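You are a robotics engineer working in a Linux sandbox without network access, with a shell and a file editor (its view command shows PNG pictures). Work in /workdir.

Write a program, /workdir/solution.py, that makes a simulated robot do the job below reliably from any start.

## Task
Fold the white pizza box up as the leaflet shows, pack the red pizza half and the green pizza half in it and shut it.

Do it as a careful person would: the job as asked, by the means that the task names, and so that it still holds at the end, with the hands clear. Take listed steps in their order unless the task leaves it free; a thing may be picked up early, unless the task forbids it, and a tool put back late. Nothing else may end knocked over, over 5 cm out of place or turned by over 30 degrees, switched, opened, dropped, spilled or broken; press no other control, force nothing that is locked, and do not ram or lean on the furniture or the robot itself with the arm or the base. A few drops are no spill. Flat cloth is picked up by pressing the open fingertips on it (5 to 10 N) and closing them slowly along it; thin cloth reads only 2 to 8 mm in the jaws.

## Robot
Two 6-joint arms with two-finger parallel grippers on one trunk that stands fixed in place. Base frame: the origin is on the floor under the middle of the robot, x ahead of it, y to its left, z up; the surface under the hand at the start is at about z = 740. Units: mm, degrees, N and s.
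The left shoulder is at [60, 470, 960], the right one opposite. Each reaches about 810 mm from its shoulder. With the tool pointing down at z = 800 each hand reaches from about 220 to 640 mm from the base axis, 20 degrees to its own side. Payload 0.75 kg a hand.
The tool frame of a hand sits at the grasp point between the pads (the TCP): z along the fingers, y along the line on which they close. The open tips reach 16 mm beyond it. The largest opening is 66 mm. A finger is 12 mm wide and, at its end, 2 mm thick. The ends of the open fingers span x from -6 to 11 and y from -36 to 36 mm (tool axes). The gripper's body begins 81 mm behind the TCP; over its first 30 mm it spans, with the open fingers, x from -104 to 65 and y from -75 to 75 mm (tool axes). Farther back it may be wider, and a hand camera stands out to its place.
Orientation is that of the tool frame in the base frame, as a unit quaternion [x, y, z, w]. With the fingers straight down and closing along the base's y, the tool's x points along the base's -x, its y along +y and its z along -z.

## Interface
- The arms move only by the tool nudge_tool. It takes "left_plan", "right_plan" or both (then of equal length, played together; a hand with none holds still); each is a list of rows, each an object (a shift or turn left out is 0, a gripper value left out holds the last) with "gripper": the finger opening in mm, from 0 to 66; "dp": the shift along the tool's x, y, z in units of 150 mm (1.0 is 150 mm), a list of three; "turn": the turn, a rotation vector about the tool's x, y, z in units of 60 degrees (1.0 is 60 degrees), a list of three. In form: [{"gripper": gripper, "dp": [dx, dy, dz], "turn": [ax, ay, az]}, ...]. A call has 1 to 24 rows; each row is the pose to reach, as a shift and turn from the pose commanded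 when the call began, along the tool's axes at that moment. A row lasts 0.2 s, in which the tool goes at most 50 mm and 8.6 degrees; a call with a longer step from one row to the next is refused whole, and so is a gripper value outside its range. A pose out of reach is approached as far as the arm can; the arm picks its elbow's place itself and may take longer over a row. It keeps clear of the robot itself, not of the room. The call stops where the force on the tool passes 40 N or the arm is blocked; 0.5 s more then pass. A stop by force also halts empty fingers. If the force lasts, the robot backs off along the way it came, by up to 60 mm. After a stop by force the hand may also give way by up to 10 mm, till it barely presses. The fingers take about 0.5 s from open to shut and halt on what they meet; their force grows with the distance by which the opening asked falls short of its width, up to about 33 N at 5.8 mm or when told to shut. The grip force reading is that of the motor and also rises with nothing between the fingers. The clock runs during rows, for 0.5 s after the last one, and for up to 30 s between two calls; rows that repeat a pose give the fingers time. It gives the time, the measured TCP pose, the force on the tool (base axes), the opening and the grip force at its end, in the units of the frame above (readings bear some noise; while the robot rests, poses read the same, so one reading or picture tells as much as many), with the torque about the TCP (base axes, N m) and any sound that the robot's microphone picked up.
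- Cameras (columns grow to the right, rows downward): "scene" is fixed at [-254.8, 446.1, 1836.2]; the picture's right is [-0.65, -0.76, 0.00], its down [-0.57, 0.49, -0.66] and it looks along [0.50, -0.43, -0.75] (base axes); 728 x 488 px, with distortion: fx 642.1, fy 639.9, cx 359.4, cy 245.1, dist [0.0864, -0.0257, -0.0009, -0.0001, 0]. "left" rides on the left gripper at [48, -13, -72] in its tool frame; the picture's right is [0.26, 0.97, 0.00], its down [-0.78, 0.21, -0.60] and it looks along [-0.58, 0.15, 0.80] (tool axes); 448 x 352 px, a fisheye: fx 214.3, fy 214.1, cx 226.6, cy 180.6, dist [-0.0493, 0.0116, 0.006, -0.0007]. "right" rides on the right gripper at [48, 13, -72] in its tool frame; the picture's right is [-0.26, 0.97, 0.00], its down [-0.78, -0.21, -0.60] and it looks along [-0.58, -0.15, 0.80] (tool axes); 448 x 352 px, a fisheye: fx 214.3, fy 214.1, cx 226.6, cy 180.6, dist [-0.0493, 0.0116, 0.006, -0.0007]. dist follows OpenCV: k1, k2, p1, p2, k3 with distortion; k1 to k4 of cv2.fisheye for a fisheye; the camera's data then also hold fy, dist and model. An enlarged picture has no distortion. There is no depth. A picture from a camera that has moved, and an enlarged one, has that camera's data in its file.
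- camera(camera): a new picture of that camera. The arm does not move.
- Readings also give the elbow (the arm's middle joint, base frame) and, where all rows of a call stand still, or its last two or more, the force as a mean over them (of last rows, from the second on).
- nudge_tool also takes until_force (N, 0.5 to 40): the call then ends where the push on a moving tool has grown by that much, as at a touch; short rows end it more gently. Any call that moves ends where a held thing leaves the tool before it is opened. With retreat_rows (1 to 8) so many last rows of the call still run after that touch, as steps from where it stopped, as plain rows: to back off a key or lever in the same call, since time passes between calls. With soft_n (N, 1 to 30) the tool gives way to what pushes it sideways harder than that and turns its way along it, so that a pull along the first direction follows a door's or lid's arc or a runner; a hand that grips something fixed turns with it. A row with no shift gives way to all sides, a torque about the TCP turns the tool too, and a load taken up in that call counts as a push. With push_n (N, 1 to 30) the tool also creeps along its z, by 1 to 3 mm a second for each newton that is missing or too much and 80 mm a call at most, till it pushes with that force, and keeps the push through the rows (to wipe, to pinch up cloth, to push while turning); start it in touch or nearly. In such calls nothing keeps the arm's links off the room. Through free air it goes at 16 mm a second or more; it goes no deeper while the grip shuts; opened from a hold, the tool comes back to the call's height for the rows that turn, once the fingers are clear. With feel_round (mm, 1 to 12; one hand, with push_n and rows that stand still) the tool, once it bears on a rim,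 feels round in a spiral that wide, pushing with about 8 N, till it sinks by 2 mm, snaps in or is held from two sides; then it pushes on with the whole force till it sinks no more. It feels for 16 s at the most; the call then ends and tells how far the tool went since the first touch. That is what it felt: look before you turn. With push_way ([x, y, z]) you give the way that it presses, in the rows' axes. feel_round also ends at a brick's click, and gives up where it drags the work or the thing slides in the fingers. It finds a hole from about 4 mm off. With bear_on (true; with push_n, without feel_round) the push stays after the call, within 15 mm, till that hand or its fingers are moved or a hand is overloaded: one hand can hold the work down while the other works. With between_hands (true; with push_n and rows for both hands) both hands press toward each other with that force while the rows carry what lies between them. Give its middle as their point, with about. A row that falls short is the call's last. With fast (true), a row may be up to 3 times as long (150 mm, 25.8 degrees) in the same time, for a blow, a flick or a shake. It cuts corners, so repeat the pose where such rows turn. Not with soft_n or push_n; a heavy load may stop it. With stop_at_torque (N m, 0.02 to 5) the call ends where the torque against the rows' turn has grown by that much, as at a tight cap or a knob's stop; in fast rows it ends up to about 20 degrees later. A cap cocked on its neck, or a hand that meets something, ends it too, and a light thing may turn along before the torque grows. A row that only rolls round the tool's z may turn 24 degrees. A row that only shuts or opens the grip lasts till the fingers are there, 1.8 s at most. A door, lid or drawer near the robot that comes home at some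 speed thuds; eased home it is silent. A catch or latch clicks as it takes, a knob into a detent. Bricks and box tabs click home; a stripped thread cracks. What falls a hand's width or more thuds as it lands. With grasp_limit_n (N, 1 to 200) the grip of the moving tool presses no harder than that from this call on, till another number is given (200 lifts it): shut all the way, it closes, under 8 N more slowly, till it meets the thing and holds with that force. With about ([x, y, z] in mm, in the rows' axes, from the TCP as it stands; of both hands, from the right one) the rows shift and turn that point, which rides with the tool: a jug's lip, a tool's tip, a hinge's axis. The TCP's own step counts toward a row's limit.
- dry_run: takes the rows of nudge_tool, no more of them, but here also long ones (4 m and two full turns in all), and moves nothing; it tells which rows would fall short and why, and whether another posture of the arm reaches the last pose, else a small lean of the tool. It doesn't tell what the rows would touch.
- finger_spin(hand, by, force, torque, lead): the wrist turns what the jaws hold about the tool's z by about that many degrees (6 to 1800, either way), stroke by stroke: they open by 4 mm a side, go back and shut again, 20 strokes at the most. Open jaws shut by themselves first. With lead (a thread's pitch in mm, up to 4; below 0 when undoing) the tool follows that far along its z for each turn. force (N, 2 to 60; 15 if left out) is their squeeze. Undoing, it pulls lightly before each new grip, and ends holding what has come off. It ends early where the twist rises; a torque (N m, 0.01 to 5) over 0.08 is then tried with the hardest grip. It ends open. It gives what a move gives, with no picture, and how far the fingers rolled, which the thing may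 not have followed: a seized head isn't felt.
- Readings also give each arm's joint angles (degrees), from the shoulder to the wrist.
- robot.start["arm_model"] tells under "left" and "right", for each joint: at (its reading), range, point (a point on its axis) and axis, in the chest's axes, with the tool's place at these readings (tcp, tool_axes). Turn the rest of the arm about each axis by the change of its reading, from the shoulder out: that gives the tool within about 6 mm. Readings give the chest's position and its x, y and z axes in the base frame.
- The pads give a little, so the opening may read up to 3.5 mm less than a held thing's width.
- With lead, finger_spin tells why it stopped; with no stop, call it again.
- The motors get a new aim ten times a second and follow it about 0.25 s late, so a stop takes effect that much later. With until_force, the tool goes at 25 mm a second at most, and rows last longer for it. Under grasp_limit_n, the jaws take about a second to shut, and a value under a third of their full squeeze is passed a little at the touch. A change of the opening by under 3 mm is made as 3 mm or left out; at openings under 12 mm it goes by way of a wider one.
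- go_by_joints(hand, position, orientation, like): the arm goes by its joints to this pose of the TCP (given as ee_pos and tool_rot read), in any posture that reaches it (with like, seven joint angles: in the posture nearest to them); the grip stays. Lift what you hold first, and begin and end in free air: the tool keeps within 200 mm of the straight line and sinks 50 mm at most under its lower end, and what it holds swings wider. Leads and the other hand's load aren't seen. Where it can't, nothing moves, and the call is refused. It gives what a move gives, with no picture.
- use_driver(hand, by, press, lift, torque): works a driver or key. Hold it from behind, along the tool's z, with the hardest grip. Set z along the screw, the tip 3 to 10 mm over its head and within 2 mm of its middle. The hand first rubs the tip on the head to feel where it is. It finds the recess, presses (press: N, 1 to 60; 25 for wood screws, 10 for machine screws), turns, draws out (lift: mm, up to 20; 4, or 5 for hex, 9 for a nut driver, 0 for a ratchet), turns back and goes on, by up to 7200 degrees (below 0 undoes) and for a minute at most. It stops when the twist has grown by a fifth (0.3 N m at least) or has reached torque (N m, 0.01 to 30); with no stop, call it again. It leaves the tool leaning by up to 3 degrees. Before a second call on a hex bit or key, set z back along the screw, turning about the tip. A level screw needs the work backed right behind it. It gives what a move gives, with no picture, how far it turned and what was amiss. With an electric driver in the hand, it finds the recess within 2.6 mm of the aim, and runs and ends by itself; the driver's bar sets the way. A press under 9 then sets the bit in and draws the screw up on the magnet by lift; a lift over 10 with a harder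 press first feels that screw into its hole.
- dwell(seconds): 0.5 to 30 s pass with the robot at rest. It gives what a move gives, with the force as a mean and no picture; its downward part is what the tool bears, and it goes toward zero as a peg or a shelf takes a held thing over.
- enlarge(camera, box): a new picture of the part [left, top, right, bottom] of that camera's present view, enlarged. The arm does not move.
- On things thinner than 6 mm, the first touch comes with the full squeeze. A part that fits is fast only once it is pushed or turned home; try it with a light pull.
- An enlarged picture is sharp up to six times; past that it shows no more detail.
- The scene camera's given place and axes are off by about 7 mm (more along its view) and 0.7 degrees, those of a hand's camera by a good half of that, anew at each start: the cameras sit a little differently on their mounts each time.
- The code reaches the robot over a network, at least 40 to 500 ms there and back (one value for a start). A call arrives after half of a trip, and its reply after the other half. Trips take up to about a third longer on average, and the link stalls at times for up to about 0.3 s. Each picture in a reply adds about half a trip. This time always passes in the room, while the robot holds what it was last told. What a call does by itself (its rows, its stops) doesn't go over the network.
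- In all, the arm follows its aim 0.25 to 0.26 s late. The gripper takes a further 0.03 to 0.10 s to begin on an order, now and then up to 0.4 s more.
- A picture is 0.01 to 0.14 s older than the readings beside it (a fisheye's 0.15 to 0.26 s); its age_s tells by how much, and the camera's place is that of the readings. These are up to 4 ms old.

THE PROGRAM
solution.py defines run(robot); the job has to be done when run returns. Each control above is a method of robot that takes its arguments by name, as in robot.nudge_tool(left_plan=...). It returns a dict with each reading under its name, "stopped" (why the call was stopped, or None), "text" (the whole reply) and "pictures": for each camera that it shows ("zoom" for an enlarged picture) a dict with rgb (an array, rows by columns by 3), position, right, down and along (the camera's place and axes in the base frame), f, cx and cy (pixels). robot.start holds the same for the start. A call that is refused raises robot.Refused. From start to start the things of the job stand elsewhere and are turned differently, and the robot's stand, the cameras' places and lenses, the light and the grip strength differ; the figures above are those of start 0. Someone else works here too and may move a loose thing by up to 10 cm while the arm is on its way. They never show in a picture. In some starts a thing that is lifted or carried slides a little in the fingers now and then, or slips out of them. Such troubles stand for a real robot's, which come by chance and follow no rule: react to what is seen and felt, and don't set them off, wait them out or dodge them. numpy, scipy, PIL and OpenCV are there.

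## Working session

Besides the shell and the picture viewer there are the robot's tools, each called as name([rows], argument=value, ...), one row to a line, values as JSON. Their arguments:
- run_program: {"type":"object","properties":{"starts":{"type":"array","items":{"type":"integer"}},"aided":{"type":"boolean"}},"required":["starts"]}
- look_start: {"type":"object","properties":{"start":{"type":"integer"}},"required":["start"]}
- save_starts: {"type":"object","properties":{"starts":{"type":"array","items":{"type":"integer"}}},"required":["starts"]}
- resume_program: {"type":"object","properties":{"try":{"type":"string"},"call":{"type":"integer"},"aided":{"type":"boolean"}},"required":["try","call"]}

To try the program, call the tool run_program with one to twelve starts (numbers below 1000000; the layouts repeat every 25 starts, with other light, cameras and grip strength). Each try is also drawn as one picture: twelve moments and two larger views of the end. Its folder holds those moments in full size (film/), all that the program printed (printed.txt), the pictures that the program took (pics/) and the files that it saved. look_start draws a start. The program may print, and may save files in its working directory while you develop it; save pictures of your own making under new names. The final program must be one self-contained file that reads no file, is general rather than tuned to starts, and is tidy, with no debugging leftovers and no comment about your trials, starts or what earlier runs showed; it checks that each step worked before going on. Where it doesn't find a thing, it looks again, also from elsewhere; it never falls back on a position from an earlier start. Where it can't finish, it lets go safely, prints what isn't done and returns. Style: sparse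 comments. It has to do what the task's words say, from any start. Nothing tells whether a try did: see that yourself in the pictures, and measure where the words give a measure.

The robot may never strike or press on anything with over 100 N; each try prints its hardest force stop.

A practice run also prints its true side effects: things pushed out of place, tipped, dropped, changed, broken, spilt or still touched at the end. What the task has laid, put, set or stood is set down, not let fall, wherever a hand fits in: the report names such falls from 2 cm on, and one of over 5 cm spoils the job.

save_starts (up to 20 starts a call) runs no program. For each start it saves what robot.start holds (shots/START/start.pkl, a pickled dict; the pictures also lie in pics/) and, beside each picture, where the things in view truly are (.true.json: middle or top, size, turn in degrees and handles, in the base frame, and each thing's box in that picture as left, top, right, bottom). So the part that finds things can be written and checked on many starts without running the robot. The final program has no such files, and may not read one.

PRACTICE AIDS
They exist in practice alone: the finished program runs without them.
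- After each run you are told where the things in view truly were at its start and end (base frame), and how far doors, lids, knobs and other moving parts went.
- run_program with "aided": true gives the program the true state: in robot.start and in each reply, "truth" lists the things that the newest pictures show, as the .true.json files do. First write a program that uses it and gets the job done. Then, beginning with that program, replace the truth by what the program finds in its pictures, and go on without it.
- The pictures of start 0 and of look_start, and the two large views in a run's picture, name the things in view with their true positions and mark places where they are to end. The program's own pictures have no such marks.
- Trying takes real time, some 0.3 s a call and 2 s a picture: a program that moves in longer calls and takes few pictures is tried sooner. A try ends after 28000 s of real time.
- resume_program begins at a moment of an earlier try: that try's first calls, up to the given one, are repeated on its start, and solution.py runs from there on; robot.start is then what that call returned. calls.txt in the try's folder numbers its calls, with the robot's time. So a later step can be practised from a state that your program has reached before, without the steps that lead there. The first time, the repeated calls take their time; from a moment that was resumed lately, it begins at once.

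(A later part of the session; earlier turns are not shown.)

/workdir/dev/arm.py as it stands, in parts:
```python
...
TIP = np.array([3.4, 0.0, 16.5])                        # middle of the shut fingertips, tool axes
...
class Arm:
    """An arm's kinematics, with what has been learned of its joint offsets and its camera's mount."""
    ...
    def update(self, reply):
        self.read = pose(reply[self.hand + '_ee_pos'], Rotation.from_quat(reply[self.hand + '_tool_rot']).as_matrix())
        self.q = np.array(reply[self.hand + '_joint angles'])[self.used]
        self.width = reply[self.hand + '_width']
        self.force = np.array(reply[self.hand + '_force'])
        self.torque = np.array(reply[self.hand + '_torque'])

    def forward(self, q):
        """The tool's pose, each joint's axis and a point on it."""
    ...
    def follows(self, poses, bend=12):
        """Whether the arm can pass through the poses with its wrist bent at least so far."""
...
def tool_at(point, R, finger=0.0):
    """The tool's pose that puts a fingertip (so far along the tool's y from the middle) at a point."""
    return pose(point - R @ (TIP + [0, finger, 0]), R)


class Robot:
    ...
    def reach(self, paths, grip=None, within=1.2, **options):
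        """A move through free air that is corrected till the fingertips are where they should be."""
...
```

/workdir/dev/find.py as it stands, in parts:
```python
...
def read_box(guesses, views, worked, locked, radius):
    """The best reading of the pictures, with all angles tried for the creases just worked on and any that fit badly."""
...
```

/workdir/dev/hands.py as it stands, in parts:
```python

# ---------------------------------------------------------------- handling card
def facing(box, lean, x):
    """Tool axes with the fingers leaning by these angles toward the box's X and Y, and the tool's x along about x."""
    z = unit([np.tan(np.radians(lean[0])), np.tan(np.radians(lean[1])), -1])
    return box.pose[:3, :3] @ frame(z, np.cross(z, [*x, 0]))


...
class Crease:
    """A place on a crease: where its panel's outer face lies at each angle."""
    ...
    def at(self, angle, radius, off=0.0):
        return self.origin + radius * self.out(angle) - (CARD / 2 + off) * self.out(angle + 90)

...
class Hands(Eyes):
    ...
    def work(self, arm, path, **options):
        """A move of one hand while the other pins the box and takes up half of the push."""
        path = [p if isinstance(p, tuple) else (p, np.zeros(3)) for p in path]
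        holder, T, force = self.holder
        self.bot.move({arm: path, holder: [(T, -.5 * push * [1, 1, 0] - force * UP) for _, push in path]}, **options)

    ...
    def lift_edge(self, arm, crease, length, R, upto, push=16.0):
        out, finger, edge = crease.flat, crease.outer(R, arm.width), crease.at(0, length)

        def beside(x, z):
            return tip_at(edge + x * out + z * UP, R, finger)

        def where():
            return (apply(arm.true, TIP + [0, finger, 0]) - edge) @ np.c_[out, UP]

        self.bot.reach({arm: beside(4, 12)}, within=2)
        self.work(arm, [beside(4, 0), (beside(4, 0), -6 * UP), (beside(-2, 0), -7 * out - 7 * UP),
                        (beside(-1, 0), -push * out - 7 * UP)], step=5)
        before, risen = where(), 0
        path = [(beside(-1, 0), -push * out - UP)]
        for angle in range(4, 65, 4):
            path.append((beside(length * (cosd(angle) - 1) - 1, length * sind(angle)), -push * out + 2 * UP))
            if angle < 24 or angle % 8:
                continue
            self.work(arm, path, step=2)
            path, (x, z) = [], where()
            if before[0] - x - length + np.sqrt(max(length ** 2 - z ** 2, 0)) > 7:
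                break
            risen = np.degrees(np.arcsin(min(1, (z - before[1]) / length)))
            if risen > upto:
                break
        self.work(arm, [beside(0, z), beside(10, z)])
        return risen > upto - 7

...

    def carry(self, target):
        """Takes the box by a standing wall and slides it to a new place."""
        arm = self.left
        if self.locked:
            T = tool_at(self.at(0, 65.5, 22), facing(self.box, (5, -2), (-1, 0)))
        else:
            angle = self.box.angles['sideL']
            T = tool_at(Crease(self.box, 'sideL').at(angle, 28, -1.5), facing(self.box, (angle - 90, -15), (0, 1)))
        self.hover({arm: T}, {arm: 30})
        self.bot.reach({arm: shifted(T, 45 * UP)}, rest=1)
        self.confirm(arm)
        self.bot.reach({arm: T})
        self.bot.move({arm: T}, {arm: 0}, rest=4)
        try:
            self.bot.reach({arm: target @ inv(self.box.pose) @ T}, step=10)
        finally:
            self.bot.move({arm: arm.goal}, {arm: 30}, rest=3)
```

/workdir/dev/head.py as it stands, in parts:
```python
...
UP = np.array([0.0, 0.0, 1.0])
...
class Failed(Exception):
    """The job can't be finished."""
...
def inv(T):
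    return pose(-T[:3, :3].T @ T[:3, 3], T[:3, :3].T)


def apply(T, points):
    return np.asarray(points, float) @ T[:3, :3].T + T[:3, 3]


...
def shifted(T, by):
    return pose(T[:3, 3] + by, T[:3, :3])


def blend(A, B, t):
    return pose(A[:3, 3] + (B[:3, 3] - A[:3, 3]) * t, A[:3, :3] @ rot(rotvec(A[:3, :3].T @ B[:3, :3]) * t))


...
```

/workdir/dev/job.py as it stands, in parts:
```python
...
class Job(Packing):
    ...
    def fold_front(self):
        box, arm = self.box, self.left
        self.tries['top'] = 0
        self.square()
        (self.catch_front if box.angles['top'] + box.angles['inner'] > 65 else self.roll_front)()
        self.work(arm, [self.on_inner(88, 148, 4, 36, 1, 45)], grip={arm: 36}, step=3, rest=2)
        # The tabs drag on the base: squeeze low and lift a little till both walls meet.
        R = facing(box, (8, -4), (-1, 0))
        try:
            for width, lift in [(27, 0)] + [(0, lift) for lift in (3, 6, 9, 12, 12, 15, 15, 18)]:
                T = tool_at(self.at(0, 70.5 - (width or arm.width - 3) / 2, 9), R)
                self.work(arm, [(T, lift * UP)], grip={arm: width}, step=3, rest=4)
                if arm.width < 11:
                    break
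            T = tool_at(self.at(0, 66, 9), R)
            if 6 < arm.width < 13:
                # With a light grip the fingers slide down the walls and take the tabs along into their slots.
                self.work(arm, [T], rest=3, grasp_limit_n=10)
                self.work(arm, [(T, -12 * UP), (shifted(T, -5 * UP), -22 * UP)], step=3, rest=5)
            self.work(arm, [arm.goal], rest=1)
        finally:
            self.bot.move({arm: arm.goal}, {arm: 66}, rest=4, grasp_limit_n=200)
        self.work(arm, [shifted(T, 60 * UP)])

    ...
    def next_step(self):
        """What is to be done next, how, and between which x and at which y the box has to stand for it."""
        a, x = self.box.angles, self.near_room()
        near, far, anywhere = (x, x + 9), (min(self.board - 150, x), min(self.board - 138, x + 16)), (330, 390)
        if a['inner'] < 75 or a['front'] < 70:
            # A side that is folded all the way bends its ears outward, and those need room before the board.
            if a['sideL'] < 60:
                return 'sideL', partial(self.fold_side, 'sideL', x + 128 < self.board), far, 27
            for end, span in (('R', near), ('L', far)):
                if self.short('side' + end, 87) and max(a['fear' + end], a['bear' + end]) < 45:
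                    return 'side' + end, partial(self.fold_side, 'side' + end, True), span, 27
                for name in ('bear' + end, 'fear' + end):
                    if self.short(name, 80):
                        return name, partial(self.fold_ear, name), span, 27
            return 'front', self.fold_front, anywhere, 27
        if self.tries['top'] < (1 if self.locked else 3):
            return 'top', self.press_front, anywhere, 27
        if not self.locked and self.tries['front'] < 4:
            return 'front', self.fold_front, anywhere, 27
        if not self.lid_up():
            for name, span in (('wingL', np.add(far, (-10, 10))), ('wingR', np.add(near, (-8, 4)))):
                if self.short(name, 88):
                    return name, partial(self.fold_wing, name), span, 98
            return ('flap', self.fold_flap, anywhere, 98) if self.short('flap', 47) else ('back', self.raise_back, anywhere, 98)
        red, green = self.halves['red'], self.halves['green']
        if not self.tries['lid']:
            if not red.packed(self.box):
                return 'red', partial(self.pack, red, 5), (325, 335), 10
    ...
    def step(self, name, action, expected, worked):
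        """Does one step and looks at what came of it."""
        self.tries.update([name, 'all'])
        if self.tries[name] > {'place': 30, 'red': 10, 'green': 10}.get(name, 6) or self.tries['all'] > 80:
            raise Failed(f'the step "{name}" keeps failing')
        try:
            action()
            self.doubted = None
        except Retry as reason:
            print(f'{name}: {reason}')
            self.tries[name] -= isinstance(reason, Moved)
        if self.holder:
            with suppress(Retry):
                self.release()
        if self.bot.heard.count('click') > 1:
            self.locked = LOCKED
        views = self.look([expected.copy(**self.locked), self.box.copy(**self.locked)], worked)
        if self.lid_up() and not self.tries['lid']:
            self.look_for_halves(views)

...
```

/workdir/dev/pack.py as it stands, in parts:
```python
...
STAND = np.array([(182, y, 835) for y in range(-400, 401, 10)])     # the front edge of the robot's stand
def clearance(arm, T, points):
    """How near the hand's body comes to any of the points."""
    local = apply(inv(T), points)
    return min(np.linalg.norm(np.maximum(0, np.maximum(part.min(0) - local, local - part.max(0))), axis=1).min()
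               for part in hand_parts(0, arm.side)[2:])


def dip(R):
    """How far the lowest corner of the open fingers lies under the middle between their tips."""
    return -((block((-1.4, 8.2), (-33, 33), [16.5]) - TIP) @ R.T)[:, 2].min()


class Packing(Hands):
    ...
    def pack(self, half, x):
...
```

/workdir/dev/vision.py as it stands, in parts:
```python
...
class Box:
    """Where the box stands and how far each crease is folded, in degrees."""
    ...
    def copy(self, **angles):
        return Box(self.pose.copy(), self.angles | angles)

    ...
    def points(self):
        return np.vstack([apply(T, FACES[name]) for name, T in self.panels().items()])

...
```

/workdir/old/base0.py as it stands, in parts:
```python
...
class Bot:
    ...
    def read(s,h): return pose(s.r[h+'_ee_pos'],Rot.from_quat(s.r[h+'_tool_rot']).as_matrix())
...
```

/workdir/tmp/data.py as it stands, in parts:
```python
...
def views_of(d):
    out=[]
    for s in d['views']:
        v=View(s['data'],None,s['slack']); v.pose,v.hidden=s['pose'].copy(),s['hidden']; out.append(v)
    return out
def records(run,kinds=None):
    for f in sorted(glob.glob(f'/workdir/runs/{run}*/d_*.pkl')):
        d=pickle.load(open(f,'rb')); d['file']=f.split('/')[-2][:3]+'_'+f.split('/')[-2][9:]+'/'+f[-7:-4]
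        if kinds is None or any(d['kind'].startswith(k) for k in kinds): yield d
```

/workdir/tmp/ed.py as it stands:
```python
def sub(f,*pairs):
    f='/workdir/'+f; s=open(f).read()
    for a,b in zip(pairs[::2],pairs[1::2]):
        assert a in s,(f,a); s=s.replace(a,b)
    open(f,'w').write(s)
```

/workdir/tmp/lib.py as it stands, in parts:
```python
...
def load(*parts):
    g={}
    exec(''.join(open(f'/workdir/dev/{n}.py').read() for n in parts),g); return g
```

```bash
cd /workdir && head -c 2500 runs/076_start310/printed.txt; echo; python3 tmp/log.py 076_start310 320-420 -r | grep -v "withdraw\|hover\|hand_view\|pin:" | cut -c1-170 | head -50
```

```text
resume 30 473.1 473.4
   stop 326 fold_front:1514 row 4 (left hand): the held thing left the tool; the co
34 front =53 top=82 inner=89 sideL=92 fearR=-5 c0  !top:55>82 inner:64>89 fearR:89>-5;    stop 364 fold_ear:1448 row 5 (right hand): the force on the tool passed its li
fearR: stopped in row 5 (right hand): the force on the tool passed its limit at 40 N (the readings are from after the stop); the commanded pose is now the measured one
37 fearR top=72 fearL=60 =6 [ 12. -45.   2.]  !top:55>72 inner:64>89 fearL:90>60 fearR:91>6; 39 place fearL=92  !top:55>68 inner:64>89 fearR:91>8; fearR: the box has moved
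42 fearR =4  !top:55>63 inner:64>89 fearR:91>4;    stop 428 fold_ear:1448 row 5 (left hand): the force on the tool passed its lim
fearR: stopped in row 5 (left hand): the force on the tool passed its limit at 40 N (the readings are from after the stop); the commanded pose is now the measured one
45 fearR fearL=68 =7 [ 11. -46.   2.]  !inner:64>89 fearL:90>68 fearR:91>7; 47 place sideR=86  !inner:64>87 fearL:90>68 fearR:91>11; 50 fearR top=45 inner=72 back=8 =96 [  4. -62.   1.]  !top:55>45 inner:64>72 fearL:90>68; 52 place   !top:55>44 inner:64>73 fearL:90>68; fearL: the box has moved
55 fearL =56  !top:55>43 inner:64>74 fearL:90>56; 58 fearL =91 [ -0. -63.  -1.]  !top:53>42 inner:60>70; place: the left hand does not reach [454. -39. 831.]
59 place  [ 15. -66.  -1.]  !top:53>43 inner:60>69; place: the left hand does not reach [453. -39. 831.]
60 place  [ 15. -66.  -1.]  !top:53>44 inner:60>68; place: the left hand does not reach [453. -39. 831.]
61 place  [ 15. -66.  -1.]  !top:53>45; place: the left hand does not reach [453. -39. 831.]
62 place  [ 15. -66.  -1.]  !top:53>46; place: the left hand does not reach [453. -39. 831.]
63 place  [ 15. -66.  -1.] ; place: the left hand does not reach [453. -39. 831.]
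64 place  [ 15. -66.  -1.] ; place: the left hand does not reach [453. -39. 831.]
65 place  [ 15. -66.  -1.] ; place: the left hand does not reach [453. -39. 831.]
66 place  [ 15. -66.  -1.] ; place: the left hand does not reach [453. -39. 831.]
67 place  [ 15. -66.  -1.] ; place: the left hand does not reach [453. -39. 831.]
68 place  [ 15. -66.  -1.] ; place: the left hand does not reach [453. -39. 831.]
69 place  [ 15. -66.  -1.] ; place: the left hand does not reach [453. -40. 831.]
70 place  [ 15. -67.  -1.] ; place: the left hand does not reach [453. -40. 831.]
71 place  [ 15. -66.  -1.] ; place: the left hand does not reach [453. -39. 831.]
7
320 roll_front:1485 | l tip -2 79 32 err -2 -1 -1 P 0 2 -7 F -5 2 7 w66 || 4 -1 
321 roll_front:1486 | l tip 3 63 21 err 3 -0 2 P -0 2 -3 F -3 5 9 w66 || 4 -1 top=96 inner=24
322 roll_front:1488 | l tip 2 59 27 err 2 -1 1 P 0 0 -1 F -4 6 5 w56 || 4 -1 inner=22
323 roll_front:1488 | l tip 2 54 27 err 2 -1 3 P -0 1 -1 F -4 6 5 w47 || 4 -1 top=98 fearR=90
324 roll_front:1488 | l tip 2 50 21 err 2 -3 4 P -0 1 -1 F -4 8 6 w41 || 4 -1 inner=30
325 fold_front:1508 | l tip 2 51 13 err 2 -4 4 P -0 1 -1 F -1 3 5 w36 || 4 -1 inner=45
326 fold_front:1514 stopped in row 4 (left hand): the held thing left the tool; 
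327 fold_front:1514 | l tip 1 55 11 err 1 -2 2 P 0 0 0 F 2 -1 4 w27 || 4 -1 inner=56
328 fold_front:1514 | l tip 2 57 11 err 2 -1 2 P 0 0 3 F 4 -6 -4 w21 || 4 -1 inner=70 top=91
329 fold_front:1514 | l tip 1 58 11 err 1 -3 2 P 0 0 6 F 6 -9 -8 w18 || 3 -1 inner=80 top=84
330 fold_front:1514 | l tip 2 59 13 err 2 -4 4 P 0 0 9 F 7 -9 -9 w17 || 3 -1 inner=88 top=79
331 fold_front:1514 | l tip 1 61 14 err 1 -3 5 P 0 0 12 F 4 -7 -10 w13 || 3 -1 inner=100 front=89 top=72
332 fold_front:1514 | l tip 2 62 12 err 2 -3 3 P 0 0 12 F 3 -6 -6 w10 || 4 -1 inner=108 top=70
333 fold_front:1520 | l tip 1 63 11 err 1 -3 2 P 0 0 0 F 0 -3 2 w10 || 3 -0 
334 fold_front:1521 | l tip -1 64 2 err -1 -2 -2 P 0 0 -22 F 3 -5 28 w11 || 3 1 
335 fold_front:1522 | l tip -1 64 3 err -1 -2 -1 P 0 0 0 F -0 -1 -7 w10 || 3 1 
336 fold_front:1524 | l tip 1 67 3 err 1 1 -1 P 0 0 0 F 5 -6 -4 w66 || 3 1 
337 fold_front:1525 | l tip -0 69 66 err -0 3 -3 P 0 0 0 F 1 -0 -4 w66 || 3 1 
338 release:1148   | l tip -1 68 67 err -1 2 -2 P 0 0 0 F -1 2 -3 w66 || 2 1 inner=64 top=55 front=52
358 fold_ear:1442  | l tip -69 110 16 err 1 -0 2 P 0 0 0 F 0 -2 3 w50 || 1 0 
359 fold_ear:1442  | l tip -69 111 15 err 0 -0 1 P 0 0 0 F 1 -1 4 w50 || 1 0 
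360 fold_ear:1445  | l tip -52 115 16 err 3 1 2 P 3 0 0 F -4 5 2 w50 || 1 0 
361 fold_ear:1445  | l tip -23 83 17 err -5 -4 2 P 1 -3 0 F -5 5 4 w30 || 2 0 front=84
362 fold_ear:1445  | l tip -27 58 4 err 16 31 -8 P -3 -2 -0 F -7 30 13 w11 || 3 -17 front=90
364 fold_ear:1448  | l tip -16 56 3 err 0 0 0 P 0 0 0 F 9 -6 -0 w12 || 12 -22 front=84 fearR=91 stops so far: 1, the hardest at 40 N stopped in row 5 (right hand): the fo
365 release:1148   | l tip -16 57 3 err -1 0 0 P 0 0 0 F 7 -6 -1 w12 || 13 -44 front=56 stops so far: 1, the hardest at 40 N
375 carry:1263     | l tip 73 0 75 err -2 0 1 P 0 0 0 F -11 13 0 w30 || 1 0  stops so far: 1, the hardest at 40 N
376 carry:1263     | l tip 74 -1 74 err -2 -1 -0 P 0 0 0 F -9 10 2 w30 || 1 0  stops so far: 1, the hardest at 40 N
377 carry:1263     | l tip 74 -1 74 err -2 -1 -0 P 0 0 0 F -9 10 1 w30 || 1 0  stops so far: 1, the hardest at 40 N
378 carry:1263     | l tip 75 0 73 err -0 0 -2 P 0 0 0 F -12 13 1 w30 || 1 0  stops so far: 1, the hardest at 40 N
380 carry:1265     | l tip 76 -2 31 err 0 -2 2 P 0 0 0 F 2 -2 3 w30 || 1 0  stops so far: 1, the hardest at 40 N
381 carry:1265     | l tip 75 1 27 err -0 1 -3 P 0 0 0 F 8 -9 -3 w30 || 1 0  stops so far: 1, the hardest at 40 N
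382 carry:1265     | l tip 75 1 27 err -1 1 -3 P 0 0 0 F 1 -2 -3 w30 || 1 0  stops so far: 1, the hardest at 40 N
383 carry:1265     | l tip 75 0 27 err -0 0 -3 P 0 0 0 F 12 -16 -4 w30 || 1 0  stops so far: 1, the hardest at 40 N
384 carry:1266     | l tip 77 -1 31 err 2 -1 1 P 0 0 0 F 12 -14 -4 w2 || 5 -1  stops so far: 1, the hardest at 40 N
385 carry:1268     | l tip 66 38 28 err 1 -0 -1 P 0 0 0 F 10 -11 -4 w2 || -6 40  stops so far: 1, the hardest at 40 N
386 carry:1268     | l tip 64 39 28 err -0 1 -2 P 0 0 0 F 5 -8 -4 w2 || -8 43  stops so far: 1, the hardest at 40 N
387 carry:1268     | l tip 64 39 28 err 0 0 -1 P 0 0 0 F 8 -10 -5 w2 || -8 43  stops so far: 1, the hardest at 40 N
388 carry:1268     | l tip 64 39 29 err 0 0 -1 P 0 0 0 F 5 -6 -5 w2 || -8 43  stops so far: 1, the hardest at 40 N
389 carry:1270     | l tip 65 39 29 err 0 0 -1 P 0 0 0 F 6 -6 -4 w30 || -8 43  stops so far: 1, the hardest at 40 N
408 release:1148   | l tip -59 114 56 err -1 0 -1 P 0 0 0 F -2 2 2 w50 || 0 -1  stops so far: 1, the hardest at 40 N
```

```bash
cd /workdir && python3 tmp/log.py 077_start319 front -r | grep "lift_edge\|fold_front" | cut -c1-150 | head -50
```

```text
301 lift_edge:1172 | l tip 5 136 18 err -1 0 -1 P 0 0 0 F -5 5 2 w66 || 2 1 
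302 lift_edge:1173 | l tip 3 131 4 err -3 0 -3 P 0 -16 -7 F -2 14 -3 w66 || 2 -0 
303 lift_edge:1181 | l tip 5 122 31 err -1 -4 4 P 0 -16 2 F -3 13 -3 w66 || 3 -2 inner=15 top=15 front=3 bearL=87
304 lift_edge:1181 | l tip -1 97 45 err -7 -26 11 P 0 -16 2 F 0 -1 -5 w66 || 3 -2 front=0 top=0 inner=-1
305 lift_edge:1188 | l tip 6 141 44 err 0 -1 -1 P 0 0 0 F 3 -7 -4 w66 || 3 -2 bearL=85
306 lift_edge:1172 | l tip 7 137 19 err -1 1 0 P 0 0 0 F -3 6 2 w66 || 3 -2 
307 lift_edge:1173 | l tip 4 128 5 err -4 -3 -2 P 0 -16 -7 F -2 12 -3 w66 || 3 -3 
308 lift_edge:1181 | l tip 7 119 32 err -1 -8 5 P 0 -16 2 F -2 11 -4 w66 || 4 -6 inner=11 top=13 front=5
309 lift_edge:1181 | l tip -1 98 44 err -9 -25 11 P 0 -16 2 F 0 1 -3 w66 || 4 -6 top=1 front=0 inner=-1
310 lift_edge:1188 | l tip 9 141 43 err 1 -1 -1 P 0 0 0 F 4 -6 -4 w66 || 4 -6 
311 lift_edge:1172 | l tip 7 137 19 err 1 2 -0 P 0 0 0 F 1 -1 2 w66 || 4 -6 
312 lift_edge:1172 | l tip 5 136 17 err 0 0 -1 P 0 0 0 F -4 5 2 w66 || 4 -6 
313 lift_edge:1173 | l tip 0 124 5 err -5 -6 -2 P 0 -16 -7 F -0 9 -4 w66 || 4 -6 
314 lift_edge:1181 | l tip -1 101 39 err -6 -25 12 P 0 -16 2 F 0 1 -6 w66 || 4 -6 top=2 inner=1
315 lift_edge:1188 | l tip 5 140 38 err 0 -1 -1 P 0 0 0 F 4 -6 -3 w66 || 4 -6 
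337 lift_edge:1172 | l tip 6 136 20 err -1 1 -1 P 0 0 0 F -3 6 2 w66 || 1 0 
338 lift_edge:1173 | l tip 2 131 4 err -5 0 -5 P -0 -16 -8 F -0 12 -4 w66 || 1 0 
339 lift_edge:1181 | l tip 4 113 38 err -2 -13 8 P -0 -16 1 F -1 8 -2 w66 || 2 -2 inner=15 top=36
340 lift_edge:1181 | l tip 4 106 45 err -2 -17 10 P -0 -16 1 F 0 6 -3 w66 || 2 -2 top=42 front=6
341 lift_edge:1188 | l tip 7 140 46 err 1 -2 0 P 0 0 0 F 4 -6 -2 w66 || 2 -2 inner=0 top=17 front=-0
356 fold_front:1508 stopped in row 3 (left hand): the held thing left the tool; 
357 fold_front:1508 | l tip 1 54 11 err 1 -1 2 P 0 1 -1 F -3 5 5 w35 || 3 -2 inner=46 fearR=90
358 fold_front:1514 | l tip 1 56 10 err 1 -1 1 P 0 0 0 F 6 -7 -0 w27 || 3 -2 inner=54
359 fold_front:1514 | l tip 1 60 10 err 1 1 1 P 0 0 3 F 4 -4 -4 w18 || 3 -2 inner=81 front=88 top=84
360 fold_front:1514 | l tip 1 64 11 err 1 1 2 P 0 0 6 F 4 -7 -4 w9 || 3 -2 inner=109 top=71
361 fold_front:1520 | l tip 2 64 10 err 2 -2 1 P 0 0 0 F -0 -2 6 w9 || 3 -2 inner=104 top=76
362 fold_front:1521 | l tip 1 65 3 err 1 -1 -1 P 0 0 -22 F 1 -2 25 w9 || 3 -2 inner=100 top=80 heard: click, click
363 fold_front:1522 | l tip -0 64 3 err -0 -2 -1 P 0 0 0 F 1 -1 -5 w9 || 3 -1 
364 fold_front:1524 | l tip -1 68 2 err -1 2 -2 P 0 0 0 F 5 -7 -4 w66 || 2 -1 
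365 fold_front:1525 | l tip -1 68 66 err -1 2 -3 P 0 0 0 F 0 0 -4 w66 || 2 -1 
```

```bash
cd /workdir && cat tmp/t_scoop.py; python3 tmp/t_scoop.py 075 076 077 | cut -c1-200 | tail -40; cat > tmp/t_w.py <<'E'
import pickle,numpy as np,sys,glob
for run in sys.argv[1:]:
  for f in sorted(glob.glob(f'/workdir/runs/{run}*/log.pkl')):
    L=pickle.load(open(f,'rb')); A={}; print(f.split('/')[-2],end=': ')
    for e in L:
        if 'truth' in e: A.update(e['truth'][1])
        if e['now'] in('front',) and 'arms' in e and e['where'].split(':')[0]=='fold_front' and e['arms']['left']['width']<14:
            a=e['arms']['left']; ff=[l.split()[-1] for l in e['text'].split('\n') if l.startswith('left_finger_force')][0]
            print(f"w{a['width']:.1f} f{float(ff):.0f} P{a['push'][2]:.0f} {A['top']:.1f}+{A['inner']:.1f}",end='; ')
    print()
E
python3 tmp/t_w.py 068 072 075 076 077
```

```text
import sys,pickle,glob,numpy as np
np.set_printoptions(precision=1,suppress=True,linewidth=250)
sys.path.insert(0,'tmp'); from data import *
for f in sorted(sum([glob.glob(f'/workdir/runs/{r}*/log.pkl') for r in sys.argv[1:] if r[0]!='-'],[])):
    L=[e for e in pickle.load(open(f,'rb')) if e['name']=='nudge_tool']; s=f.split('/')[-2]; A={}
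    for i,e in enumerate(L):
        if not e['where'].startswith(('scoop','lift_edge')) or 'arms' not in e: continue
        h='right' if e['now'][:4] in('wing','flap') else 'left'; a=e['arms'].get(h)
        if a is not None and a['push'][2]<-6.5:
            b=[x for x in L[i+1:i+3] if 'arms' in x][0]['arms'][h]; ok=np.linalg.norm((b['tip']-b['goal'])[:2])<15
            low=apply(a['true'],block((-1.4,8.2),(-33,33),[16.5]))[:,2].min()-740
            if '-a' in sys.argv or e['now']=='front' or not ok: s+=f" | {e['now']} {'ok' if ok else 'SLIP'} z{low:.1f} F{np.linalg.norm(a['force'][:2]):.0f},{a['force'][2]:.0f}"
    print(s)
075_start300 | front ok z0.1 F14,-2
075_start304 | front ok z-1.9 F11,-2
075_start310 | sideR SLIP z-2.4 F17,-2 | sideR SLIP z-2.5 F11,-1 | sideR SLIP z-2.7 F13,-4 | front ok z-0.1 F12,-2
075_start312 | front ok z0.6 F12,-2
075_start319 | front ok z0.2 F14,-4
075_start323 | front ok z-2.6 F10,-4
076_start310 | front ok z-0.7 F7,-4
077_start319 | front ok z0.6 F14,-3 | front ok z1.1 F12,-3 | front SLIP z1.3 F9,-4 | front ok z1.0 F12,-4
068_start200: w8.4 f29 P3 58.1+121.2; w8.7 f29 P-25 60.7+118.8; w8.7 f29 P0 61.2+118.4; w8.4 f32 P3 56.5+122.7; w8.4 f32 P-25 59.4+120.0; w8.4 f32 P0 59.8+119.6; w8.7 f32 P3 54.5+124.0; w8.7 f31 P-25 59.1+120.2; w8.4 f31 P0 59.6+119.8; 
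068_start201: w8.7 f26 P3 73.0+107.2; w8.7 f27 P-25 74.3+105.9; w8.7 f27 P0 74.8+105.5; 
068_start202: w8.5 f33 P6 70.8+109.4; w8.6 f33 P-25 73.3+107.0; w8.6 f32 P0 74.4+105.9; 
068_start204: w8.6 f26 P3 64.0+115.7; w8.6 f26 P-25 65.0+114.8; w8.6 f26 P0 65.3+114.5; 
068_start207: w8.4 f32 P3 73.6+106.7; w8.7 f33 P-25 73.8+106.5; w8.7 f33 P0 74.0+106.3; 
068_start208: w13.2 f17 P6 72.2+100.2; w9.7 f23 P9 69.7+108.7; w8.9 f23 P-25 79.1+101.3; w8.9 f23 P0 80.3+100.2; 
068_start212: w8.4 f33 P3 57.1+122.1; w8.5 f34 P-25 59.5+119.9; w8.5 f33 P0 59.7+119.7; 
068_start219: w8.7 f22 P3 71.3+108.8; w8.7 f22 P-25 71.8+108.4; w8.7 f22 P0 72.1+108.1; w0.0 f17 P3 40.6+67.9; w0.0 f18 P0 40.6+67.9; w0.0 f17 P3 40.7+67.6; w0.0 f18 P0 40.7+67.6; w0.0 f18 P3 41.0+68.0; w0.0 f17 P0 41.0+68.0; w0.0 f18 P3 40.9+68.0; w0.0 f18 P0 40.9+68.0; 
072_start212: w10.2 f31 P3 69.8+107.7; w8.6 f33 P-25 74.9+105.4; w8.6 f33 P0 76.0+104.4; 
075_start300: w8.8 f23 P6 70.8+109.3; w8.8 f22 P-25 81.4+99.1; w8.8 f23 P0 81.6+98.9; 
075_start304: w8.7 f25 P9 71.0+109.2; w8.8 f26 P-25 80.0+100.5; w8.8 f26 P0 80.3+100.1; 
075_start310: w12.7 f24 P18 71.6+101.5; w9.8 f20 P-25 69.7+108.7; w8.8 f18 P0 70.1+110.0; w8.6 f23 P3 69.9+110.2; w8.8 f23 P-25 72.1+108.1; w8.8 f23 P0 73.4+106.8; w8.7 f24 P3 82.2+98.3; w8.8 f24 P-25 82.4+98.2; w8.8 f24 P0 82.4+98.2; 
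075_start312: w8.8 f27 P6 71.0+109.1; w8.8 f27 P-25 78.5+102.0; w8.8 f27 P0 79.5+100.9; 
075_start319: w8.6 f31 P6 71.1+109.1; w8.6 f32 P-25 76.4+104.0; w8.6 f31 P0 77.6+102.8; 
075_start323: w8.5 f31 P6 70.9+109.4; w8.8 f31 P-25 74.9+105.5; w8.8 f31 P0 76.5+103.9; 
076_start310: w13.1 f23 P12 72.3+100.2; w9.9 f22 P12 69.8+108.2; w10.1 f10 P0 69.7+108.5; w10.7 f9 P-22 69.6+108.7; w10.4 f8 P0 69.5+108.9; 
077_start319: w8.6 f31 P6 71.0+109.1; w9.1 f11 P0 75.9+104.4; w9.4 f10 P-22 80.3+100.1; w9.4 f10 P0 80.3+100.1; 
```

```bash
cd /workdir && cat dev/find.py; sed -n '/^class Reading/,$p' dev/vision.py
```

```text
CELL = 4.0
AREA = np.stack(np.meshgrid(np.arange(120, 800, CELL), np.arange(-480, 480, CELL)), -1)


def from_above(views, colour, height, unseen=0.0):
    """How much of a colour the views show over a level plane."""
    points = np.dstack([AREA, np.full(AREA.shape[:2], TABLE + height)])
    total, count = .1 * unseen, .1
    for view in views:
        uv = view.project(points)
        shown = view.shows(uv) & ((points - view.pose[:3, 3]) @ view.pose[:3, 2] > 0)
        total, count = total + sample(view.colours[colour], uv) * shown, count + shown
    return (total / count).astype(np.float32)


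def find_shape(points, colour, views, turns, rim, unseen, allowed=True):
    """How well the points can cover a colour that ends around them, and the place on the table where they do."""
    levels, size = (points[:, 2] / 8).round().astype(int), int(np.linalg.norm(points, axis=1).max() / CELL) + rim + 2
    maps = {level: from_above(views, colour, 8 * level, unseen) for level in set(levels)}
    best = -np.inf, None
    for turn in turns:
        cells = (points @ rot(UP * np.radians(turn)).T / CELL).round().astype(int) + size
        kernels = {level: np.zeros((2 * size + 1,) * 2, np.float32) for level in maps}
        for level, kernel in kernels.items():
            np.add.at(kernel, tuple(cells[levels == level, 1::-1].T), 1 / len(cells))
        covered = cv2.morphologyEx(np.uint8(sum(kernels.values()) > 0), cv2.MORPH_CLOSE, np.ones((3, 3)))
        ring = cv2.dilate(covered, np.ones((2 * rim + 1,) * 2)) - covered
        kernels[levels.min()] -= ring / ring.sum()
        score = sum(cv2.filter2D(maps[level], -1, kernels[level], borderType=cv2.BORDER_CONSTANT) for level in maps)
        k = np.unravel_index(np.where(allowed, score, -1).argmax(), score.shape)
        if score[k] > best[0]:
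            best = score[k], planar(*AREA[k], turn)
    return best


def find_box(box, views, radius, turn):
    """A box of this shape where it best covers what looks like card, within a radius and a turn of its place."""
    points = apply(inv(box.pose), box.points())
    points[:, 2] = 24 * (points[:, 2] / 24).round()
    turns, near = heading(box.pose) + np.arange(-turn, turn + 1, 3), np.linalg.norm(AREA - box.pose[:2, 3], axis=2) < radius
    return Box(find_shape(points, 'card', views, turns, 6, .35, near)[1], box.angles)


def slide_box(box, views):
    """The box shifted to where its edges fall best on the pictures'."""
    shifts = [np.array([x, y, 0]) for x, y in product(range(-80, 81, 4), repeat=2)]
    score = sum(contrast(box, view, [shifted(view.pose, -by) for by in shifts]) for view in views)
    return Box(shifted(box.pose, shifts[score.argmax()]), box.angles)


def find_board(views):
    """How far out the board under the pizza halves begins."""
    _, labels, stats, _ = cv2.connectedComponentsWithStats(np.uint8(from_above(views, 'board', 8) > .4))
    sizes = stats[1:, cv2.CC_STAT_AREA]
    return AREA[labels == 1 + sizes.argmax(), 0].min() if sizes.max(initial=0) > 200 else None


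LOOSE = {'shift': 5, 'turn': 3, 'lift': .5, 'tilt': .2} | dict.fromkeys(HINGES, 3)


def shapes(box, name):
    """The shapes that are worth trying for a panel and those that hang on it."""
    if name == 'front':
        curls = ((0, 0), (15, 0), (0, 18), (15, 18), (30, 30), (42, 42), (54, 54), (70, 70), (65, 105), (80, 100), (90, 90))
        return [{'front': a, 'top': b, 'inner': c} for a in range(0, 97, 6) for b, c in curls]
    if name == 'back':
        return [{'back': a, 'lid': b} for a in range(0, 91, 5) for b in range(-6, 97, 6)]
    if name[:4] == 'side' and box.angles['fear' + name[-1]] < 45:
        return [{name: a, 'fear' + name[-1]: b, 'bear' + name[-1]: b} for a in range(0, 111, 4) for b in (0, -38)]
    return [{name: a} for a in range(-60 * ('ear' in name), 125, 4)]


class Reading:
    """A guess of the box's shape and place after it has been fitted to the pictures."""

    def __init__(self, guess, views, locked):
        self.box, self.views = guess.copy(), [copy(view) for view in views]
        self.fit = fit_box(self.box, self.views, {name: LOOSE[name] for name in LOOSE if name not in locked})
        self.share, self.count = self.fit.share()
        self.sound = self.share > .48 and self.count > 120
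        self.score = self.box.evidence(self.views)
        self.box.pose = planar(*self.box.pose[:2, 3], heading(self.box.pose))

    def doubts(self, *names):
        share, count = self.fit.share(*names)
        return share < .5 and count > 8


def read_box(guesses, views, worked, locked, radius):
    """The best reading of the pictures, with all angles tried for the creases just worked on and any that fit badly."""
    best = max((Reading(guess, views, locked) for guess in guesses), key=lambda reading: reading.score)
    if best.share < .65:
        found = [find_box(guess, views, radius, 45) for guess in guesses]
        found += [slide_box(guess, views) for guess in guesses + found]
        best = max([best] + [Reading(guess, views, locked) for guess in found], key=lambda reading: reading.score)
    for name, *others in (('front', 'top', 'inner'), ('back', 'lid'), *([n] for n in HINGES[5:])):
        if name not in locked and (name in worked or best.doubts(name) or any(map(best.doubts, others))):
            shape = max(shapes(best.box, name), key=lambda shape: best.box.copy(**shape).evidence(best.views))
            other = Reading(best.box.copy(**shape), views, locked)
            if other.score > best.score + (40 if name == 'front' else 2 if name in worked else 8):
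                best = other
    return best
```

```bash
cd /workdir && python3 tmp/log.py 075_start310 sideR -r | grep "lift_edge" | cut -c1-130 | head -50;  python3 tmp/log.py 075_start300 sideR -r | grep "lift_edge" | cut -c1-130 | head -50; cat tmp/data.py
```

```text
119 lift_edge:1172 | l tip -92 -5 16 err 0 1 -1 P 0 0 0 F -5 6 4 w66 || 1 0 
120 lift_edge:1173 | l tip -91 -3 2 err -4 3 -3 P 16 0 -7 F -17 5 -2 w66 || 1 0 
121 lift_edge:1181 | l tip -44 5 33 err 40 11 11 P 16 0 2 F 0 -0 -5 w66 || 1 0 
122 lift_edge:1188 | l tip -99 -7 35 err -1 -1 1 P 0 0 0 F 5 -7 -5 w66 || 1 0 
123 lift_edge:1172 | l tip -92 -6 19 err 1 2 2 P 0 0 0 F -4 6 4 w66 || 1 0 
124 lift_edge:1172 | l tip -93 -9 18 err 1 -1 1 P 0 0 0 F -3 7 2 w66 || 1 0 
125 lift_edge:1173 | l tip -92 -7 2 err -4 1 -3 P 16 0 -7 F -10 -3 -1 w66 || 1 0 
126 lift_edge:1181 | l tip -44 4 31 err 40 12 8 P 16 0 2 F 0 0 -6 w66 || 2 1 
127 lift_edge:1188 | l tip -100 -8 30 err -1 -0 -2 P 0 0 0 F 5 -8 -5 w66 || 2 1 
128 lift_edge:1172 | l tip -93 -7 18 err -0 -2 2 P 0 0 0 F 1 -1 2 w66 || 2 1 
129 lift_edge:1172 | l tip -92 -6 18 err 0 -1 1 P 0 0 0 F 0 0 1 w66 || 2 1 
130 lift_edge:1173 | l tip -92 -2 2 err -4 3 -3 P 16 0 -7 F -13 -3 -4 w66 || 2 1 
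131 lift_edge:1181 | l tip -44 8 30 err 39 13 8 P 16 0 2 F -0 0 -5 w66 || 2 1 
132 lift_edge:1188 | l tip -100 -4 28 err -2 1 -4 P 0 0 0 F 6 -7 -4 w66 || 2 1 
149 lift_edge:1172 | l tip -93 -5 18 err -0 1 2 P 0 0 0 F -5 6 3 w66 || 2 1 
150 lift_edge:1172 | l tip -93 -5 16 err -1 1 -1 P 0 0 0 F -4 6 4 w66 || 2 1 
151 lift_edge:1173 | l tip -87 -6 5 err 1 0 0 P 16 -0 -7 F -12 1 0 w66 || 3 1 
152 lift_edge:1181 | l tip -82 -7 25 err 2 -1 2 P 16 -0 2 F -14 3 -6 w66 || 3 1 sideR=27
153 lift_edge:1181 | l tip -75 -7 36 err 6 -1 8 P 16 -0 2 F -12 5 -1 w66 || 3 1 sideR=44
154 lift_edge:1188 | l tip -100 -7 37 err -1 -1 -0 P 0 0 0 F 5 -6 -5 w66 || 3 1 sideR=18
98 lift_edge:1172 | l tip -94 -6 17 err -2 0 -0 P 0 0 0 F -6 6 3 w66 || 1 0 
99 lift_edge:1173 | l tip -88 -5 4 err 0 1 -1 P 16 -0 -7 F -11 -2 1 w66 || 2 1 
100 lift_edge:1181 | l tip -84 -5 23 err 0 1 0 P 16 -0 2 F -12 2 -5 w66 || 2 1 sideR=25
101 lift_edge:1181 | l tip -79 -5 31 err 2 1 2 P 16 -0 2 F -14 4 -2 w66 || 2 1 sideR=36
102 lift_edge:1188 | l tip -99 -5 31 err -0 1 -2 P 0 0 0 F 6 -9 -4 w66 || 2 1 sideR=14
"""Offline access to recorded looks."""
import sys,pickle,glob,time,types
g={}; exec(compile(''.join(open(f'/workdir/dev/{n}.py').read() for n in 'head model arm vision find pizza cal eyes hands pack job dbg'.split()),'sol','exec'),g); globals().update({k:v for k,v in g.items() if k[:2]!='__'})
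def views_of(d):
    out=[]
    for s in d['views']:
        v=View(s['data'],None,s['slack']); v.pose,v.hidden=s['pose'].copy(),s['hidden']; out.append(v)
    return out
def records(run,kinds=None):
    for f in sorted(glob.glob(f'/workdir/runs/{run}*/d_*.pkl')):
        d=pickle.load(open(f,'rb')); d['file']=f.split('/')[-2][:3]+'_'+f.split('/')[-2][9:]+'/'+f[-7:-4]
        if kinds is None or any(d['kind'].startswith(k) for k in kinds): yield d
```

```bash
cd /workdir && cat > tmp/t_scoop2.py <<'E'
import sys,pickle,glob,numpy as np
from collections import defaultdict
S=defaultdict(list)
for f in sorted(sum([glob.glob(f'/workdir/runs/{r}*/log.pkl') for r in sys.argv[1:] if r[0]!='-'],[])):
    L=[e for e in pickle.load(open(f,'rb')) if e['name']=='nudge_tool']
    for i,e in enumerate(L):
        if not e['where'].startswith(('scoop','lift_edge')) or 'arms' not in e: continue
        h='right' if e['now'][:4] in('wing','flap') else 'left'; a=e['arms'].get(h)
        if a is not None and a['push'][2]<-3 and np.linalg.norm(a['push'][:2])>12:
            nxt=[x for x in L[i+1:i+8] if 'arms' in x and x['where'].startswith(('scoop','lift_edge'))]
            b=[x['arms'][h] for x in nxt if x['arms'][h]['push'][2]>0][0]; ok=np.linalg.norm((b['tip']-b['goal'])[:2])<15
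            u=a['push']*[1,1,0]; u/=np.linalg.norm(u); d=a['tip']-a['goal']
            S[e['now']].append(f"{d@u:.0f},{d[2]:.0f}"+('' if ok else '*'))
for k,v in S.items(): print(k,' '.join(v))
E
python3 tmp/t_scoop2.py 066 067 068 07
```

```text
sideL -3,0 -2,-1 -3,-1 -3,-0 -5,-0 -3,-0 -1,-1 -2,-0 -3,-1 -4,-0 -3,0 -4,-1 -4,-0 -1,-0 -1,-1 -0,-0 -2,-1 -1,-0 -5,0 -4,0
sideR 1,-1 1,-0 0,-3 2,0 3,0 1,-0 1,-0 1,-0 -0,0 -0,0 0,1 1,-0 1,0 1,-0 0,-1 1,-0 -4,-3* -4,-3* -4,-3* 1,0 1,0 0,-0 1,0
front -1,-4 -1,-4 -1,-4 0,-4 -0,-4 -1,-2 -1,-2 -0,-3 -1,-5 -0,-2 0,-1 0,-5 -0,-5 -0,-5 0,-3 -0,-3 0,-2 -0,-2* -0,-3* -0,-3* 0,-3 -0,-3 1,-5 1,-3 1,-1 -0,-3 1,-4 2,-3 -0,-3 3,-2 6,-2* -0,-5
wingL -1,-1 -2,-1 -2,-2 -4,-0 -5,-0 -3,0 -3,-0 -5,1 -4,0 -1,-1 -0,-1 -4,-2 -0,-1 -1,-1 -2,-1 -0,-2
wingR 0,1 1,0 1,-1 1,1 5,0 0,1 1,0 0,1 0,0 -0,-1 1,-1 0,-1 0,-1 1,-1 1,-2
flap 0,0 0,-1 -0,-3 -0,0 -0,-0 1,-2 0,1 -1,0 0,-2 0,-2 0,-2 0,-3 -0,-2 -1,-2
```

```bash
cd /workdir && ls runs/075_start310/pics | wc -l; ls runs/075_start310/pics | sed -n 40,70p | tr '\n' ' '; python3 tmp/t_scoop.py 075_start310 -a; python3 - <<'E'
import pickle,numpy as np,sys
sys.path.insert(0,'tmp'); from data import *
np.set_printoptions(precision=1,suppress=True)
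L=pickle.load(open('/workdir/runs/075_start310/log.pkl','rb')); ck=pickle.load(open('/workdir/runs/075_start310/ck_10.pkl','rb'))
arm=Arm.__new__(Arm); arm.__dict__=ck['arms']['left']
for e in L:
    if e['n'] in (119,120,124,125,150,151):
        a=e['arms']['left']; T=shifted(arm.forward(a['q']+arm.offsets)[0],arm.base)
        print(e['n'],'trim',a['true'][:3,3]-T[:3,3],'tip',apply(T,TIP),'box',e['box'][:3,3],'truth',e['truth'][0][:3,3],e['truth'][1].get('sideR'),'lag',a['aimq']-a['q']-a['sag'],'bias',a['bias'])
E
```

```text
300
039_right.png 042_left.json 042_left.png 043_right.json 043_right.png 059_left.json 059_left.png 060_right.json 060_right.png 063_right.json 063_right.png 064_left.json 064_left.png 075_left.json 075_left.png 107_left.json 107_left.png 108_right.json 108_right.png 113_left.json 113_left.png 129_left.json 129_left.png 130_right.json 130_right.png 132_right.json 132_right.png 133_left.json 133_left.png 141_left.json 141_left.png 075_start310 | sideL ok z-0.5 F21,11 | sideR SLIP z-2.4 F17,-2 | sideR SLIP z-2.5 F11,-1 | sideR SLIP z-2.7 F13,-4 | sideR ok z0.4 F12,0 | front ok z-0.1 F12,-2 | wingL ok z-1.0 F18,11 | wingR ok z0.2 F12,-2 | flap ok z0.8 F9,-3
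119 trim [-0.8  0.1  0.1] tip [279.3  23.1 755.5] box [371.   27.9 740. ] truth [372.5  28.4 740. ] 0.0 lag [-0.2  0.3 -0.6 -0.4  0.4  0.4] bias [ 0.  -0.3  0.2  0.1 -0.2  0. ]
120 trim [-0.8  0.3 -0.6] tip [280.3  24.4 742.5] box [371.   27.9 740. ] truth [372.5  28.4 740. ] 0.0 lag [-4.3 -0.4 -1.1 -1.2 -1.2  0.6] bias [ 0.  -0.3 -0.  -0.  -0.   0.1]
124 trim [-1.1  0.1 -0.5] tip [279.5  19.  758.2] box [371.   27.9 740. ] truth [372.5  28.4 740. ] 0.6 lag [ 0.4  0.5 -0.2  0.3 -0.3 -0.1] bias [ 0.2 -0.1 -0.1 -0.  -0.1  0.1]
125 trim [-0.6  0.   0.5] tip [279.7  21.2 741.4] box [371.   27.9 740. ] truth [372.5  28.4 740. ] 0.6 lag [-4.4 -0.5 -0.9 -1.1 -1.   0.7] bias [ 0.1 -0.1 -0.   0.1 -0.1  0.1]
150 trim [-0.9  0.2  0. ] tip [280.2  23.7 756.1] box [372.7  28.8 740. ] truth [374.5  29.4 740. ] 0.7 lag [-0.3  0.5 -0.9  0.1  0.2 -0.2] bias [ 0.  -0.1 -0.4  0.   0.1  0.2]
151 trim [-1.3  0.2 -0. ] tip [287.3  23.1 744.9] box [372.7  28.8 740. ] truth [375.5  29.4 740. ] 1.1 lag [-3.9 -0.3 -0.8 -1.2 -1.1  0.6] bias [ 0.  -0.1 -0.4 -0.   0.1  0.2]
```

```bash
cd /workdir && python3 - <<'E'
import sys; sys.path.insert(0,'tmp')
from ed import sub
sub('dev/hands.py',"""        self.work(arm, [beside(4, 0), (beside(4, 0), -6 * UP), (beside(-2, 0), -7 * out - 7 * UP),
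                        (beside(-1, 0), -push * out - 7 * UP)], step=5)
        before, risen = where(), 0
        path = [(beside(-1, 0), -push * out - UP)]
""","""        self.work(arm, [beside(4, 0), (beside(4, 0), -7 * UP), (beside(-2, 0), -7 * out - 9 * UP)]
                  + [(beside(-1, 0), -push * out - down * UP) for down in (9, 8, 7, 6, 5, 4)], step=5)
        before, risen = np.minimum(where(), (0, 1.5)), 0
        path = [(beside(-1, 0), -push * out - down * UP) for down in (3, 2, 1)]
""",
"""    def carry(self, target):
        \"\"\"Takes the box by a standing wall and slides it to a new place.\"\"\"
        arm = self.left
        if self.locked:
            T = tool_at(self.at(0, 65.5, 22), facing(self.box, (5, -2), (-1, 0)))
        else:
            angle = self.box.angles['sideL']
            T = tool_at(Crease(self.box, 'sideL').at(angle, 28, -1.5), facing(self.box, (angle - 90, -15), (0, 1)))
""","""    def holds(self):
        \"\"\"Hands and their poses for taking the box by a standing wall, the best first.\"\"\"
        if self.locked:
            yield self.left, tool_at(self.at(0, 65.5, 22), facing(self.box, (5, -2), (-1, 0)))
        for lean, (name, sign), arm in product((15, 0, 30, 42), (('sideL', 1), ('sideR', -1)), (self.left, self.right)):
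            angle = self.box.angles[name]
            if angle > 60:
                R = facing(self.box, (sign * (angle - 90), -arm.side * lean), (0, arm.side))
                yield arm, tool_at(Crease(self.box, name).at(angle, 28, -1.5), R)

    def carry(self, target):
        \"\"\"Takes the box by a standing wall and slides it to a new place, or half the way there.\"\"\"
        obstacles = np.vstack([self.box.points(), STAND])
        for share, (arm, T) in product((1, .5), self.holds()):
            end = blend(self.box.pose, target, share) @ inv(self.box.pose) @ T
            if clearance(arm, T, obstacles) > 8 and arm.follows([shifted(T, 45 * UP), T, end]):
                break
        else:
            raise Failed('the box is out of reach')
""",
"self.bot.reach({arm: target @ inv(self.box.pose) @ T}, step=10)","self.bot.reach({arm: end}, step=10)")
s=open('/workdir/dev/pack.py').read()
i=s.index("STAND = "); j=s.index("def dip(")
blk=s[i:j]
s=s[:i]+"\n\n"+s[j:]
open('/workdir/dev/pack.py','w').write(s)
sub('dev/hands.py',"handling card\n","handling card\n"+blk)
sub('dev/job.py',"for lift in (3, 6, 9, 12, 12, 15, 15, 18)]","for lift in (3, 6, 9, 12, 12, 15, 15, 18, 18, 18)]",
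"if arm.width < 11:","if arm.width < 9.3:",
"""        if a['inner'] < 75 or a['front'] < 70:
""","""        if not self.tries['front']:
""",
"""            return 'front', self.fold_front, anywhere, 27
        if self.tries['top'] < (1 if self.locked else 3):
            return 'top', self.press_front, anywhere, 27
        if not self.locked and self.tries['front'] < 4:
            return 'front', self.fold_front, anywhere, 27
""","""        if a['front'] > 75 and self.tries['top'] < (1 if self.locked else 3):
            return 'top', self.press_front, anywhere, 27
        if a['front'] <= 75 or (not self.locked and self.tries['front'] < 5):
            return 'front', self.fold_front, anywhere, 27
""","{'place': 30, 'red': 10, 'green': 10}.get(name, 6)","(30 if name == 'place' else 9)")
sub('dev/find.py',"""        curls = ((0, 0), (15, 0), (0, 18), (15, 18), (30, 30), (42, 42), (54, 54), (70, 70), (65, 105), (80, 100), (90, 90))
        return [{'front': a, 'top': b, 'inner': c} for a in range(0, 97, 6) for b, c in curls]
""","""        # The front wall stays upright only while its tabs hold it.
        loose = product(range(0, 67, 6), ((0, 0), (15, 0), (15, 18), (35, 5), (55, 10), (55, 35), (55, 62)))
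        return [{'front': a, 'top': b, 'inner': c} for a, (b, c) in [*loose, (90, (80, 100))]]
""")
E
cat > tmp/t_reread.py <<'E'
import sys; sys.path.insert(0,'/workdir/tmp')
from data import *
for run in sys.argv[2:]:
  for d in records(run,sys.argv[1].split(',')):
    if not d.get('truth'): continue
    V=views_of(d)[:2]; lk=d['after']['locked']
    r=read_box([Box(*d['expected']).copy(**lk),Box(*d['before']['box']).copy(**lk)],V,d['worked'],lk,130); t=d['truth'][1]; a=r.box.angles
    if lk: continue
    print(d['file'],d['kind'],'true %.0f %.0f %.0f'%(t['front'],t['top'],t['inner']),'read %.0f %.0f %.0f'%(a['front'],a['top'],a['inner']),'s%.2f'%r.share,*[f'{n}:{t[n]:.0f}>{a[n]:.0f}' for n in a if abs(a[n]-t[n])>9 and n not in('top','inner')])
E
OMP_NUM_THREADS=1 timeout 550 python3 tmp/t_reread.py front,top 068_start200 068_start204 068_start212 068_start219 075_start31 076
```

```text
068_200/026 front true 52 32 69 read 50 48 57 s0.72
068_200/029 front true 52 32 71 read 51 47 58 s0.73
068_200/032 front true 52 24 61 read 49 53 35 s0.75
068_200/035 front true 42 24 74 read 43 51 71 s0.68
068_200/046 front true 52 32 76 read 50 48 61 s0.75
068_200/049 front true 41 24 76 read 43 54 67 s0.68Traceback (most recent call last):
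  File "/workdir/tmp/t_reread.py", line 7, in <module>
    r=read_box([Box(*d['expected']).copy(**lk),Box(*d['before']['box']).copy(**lk)],V,d['worked'],lk,130); t=d['truth'][1]; a=r.box.angles
  File "sol", line 797, in read_box
  File "sol", line 797, in <genexpr>
  File "sol", line 784, in __init__
  File "sol", line 666, in fit_box
    return _nx.concatenate(arrs, 0, dtype=dtype, casting=casting)
           ~~~~~~~~~~~~~~~^^^^^^^^^^^^^^^^^^^^^^^^^^^^^^^^^^^^^^^
ValueError: need at least one array to concatenate
```

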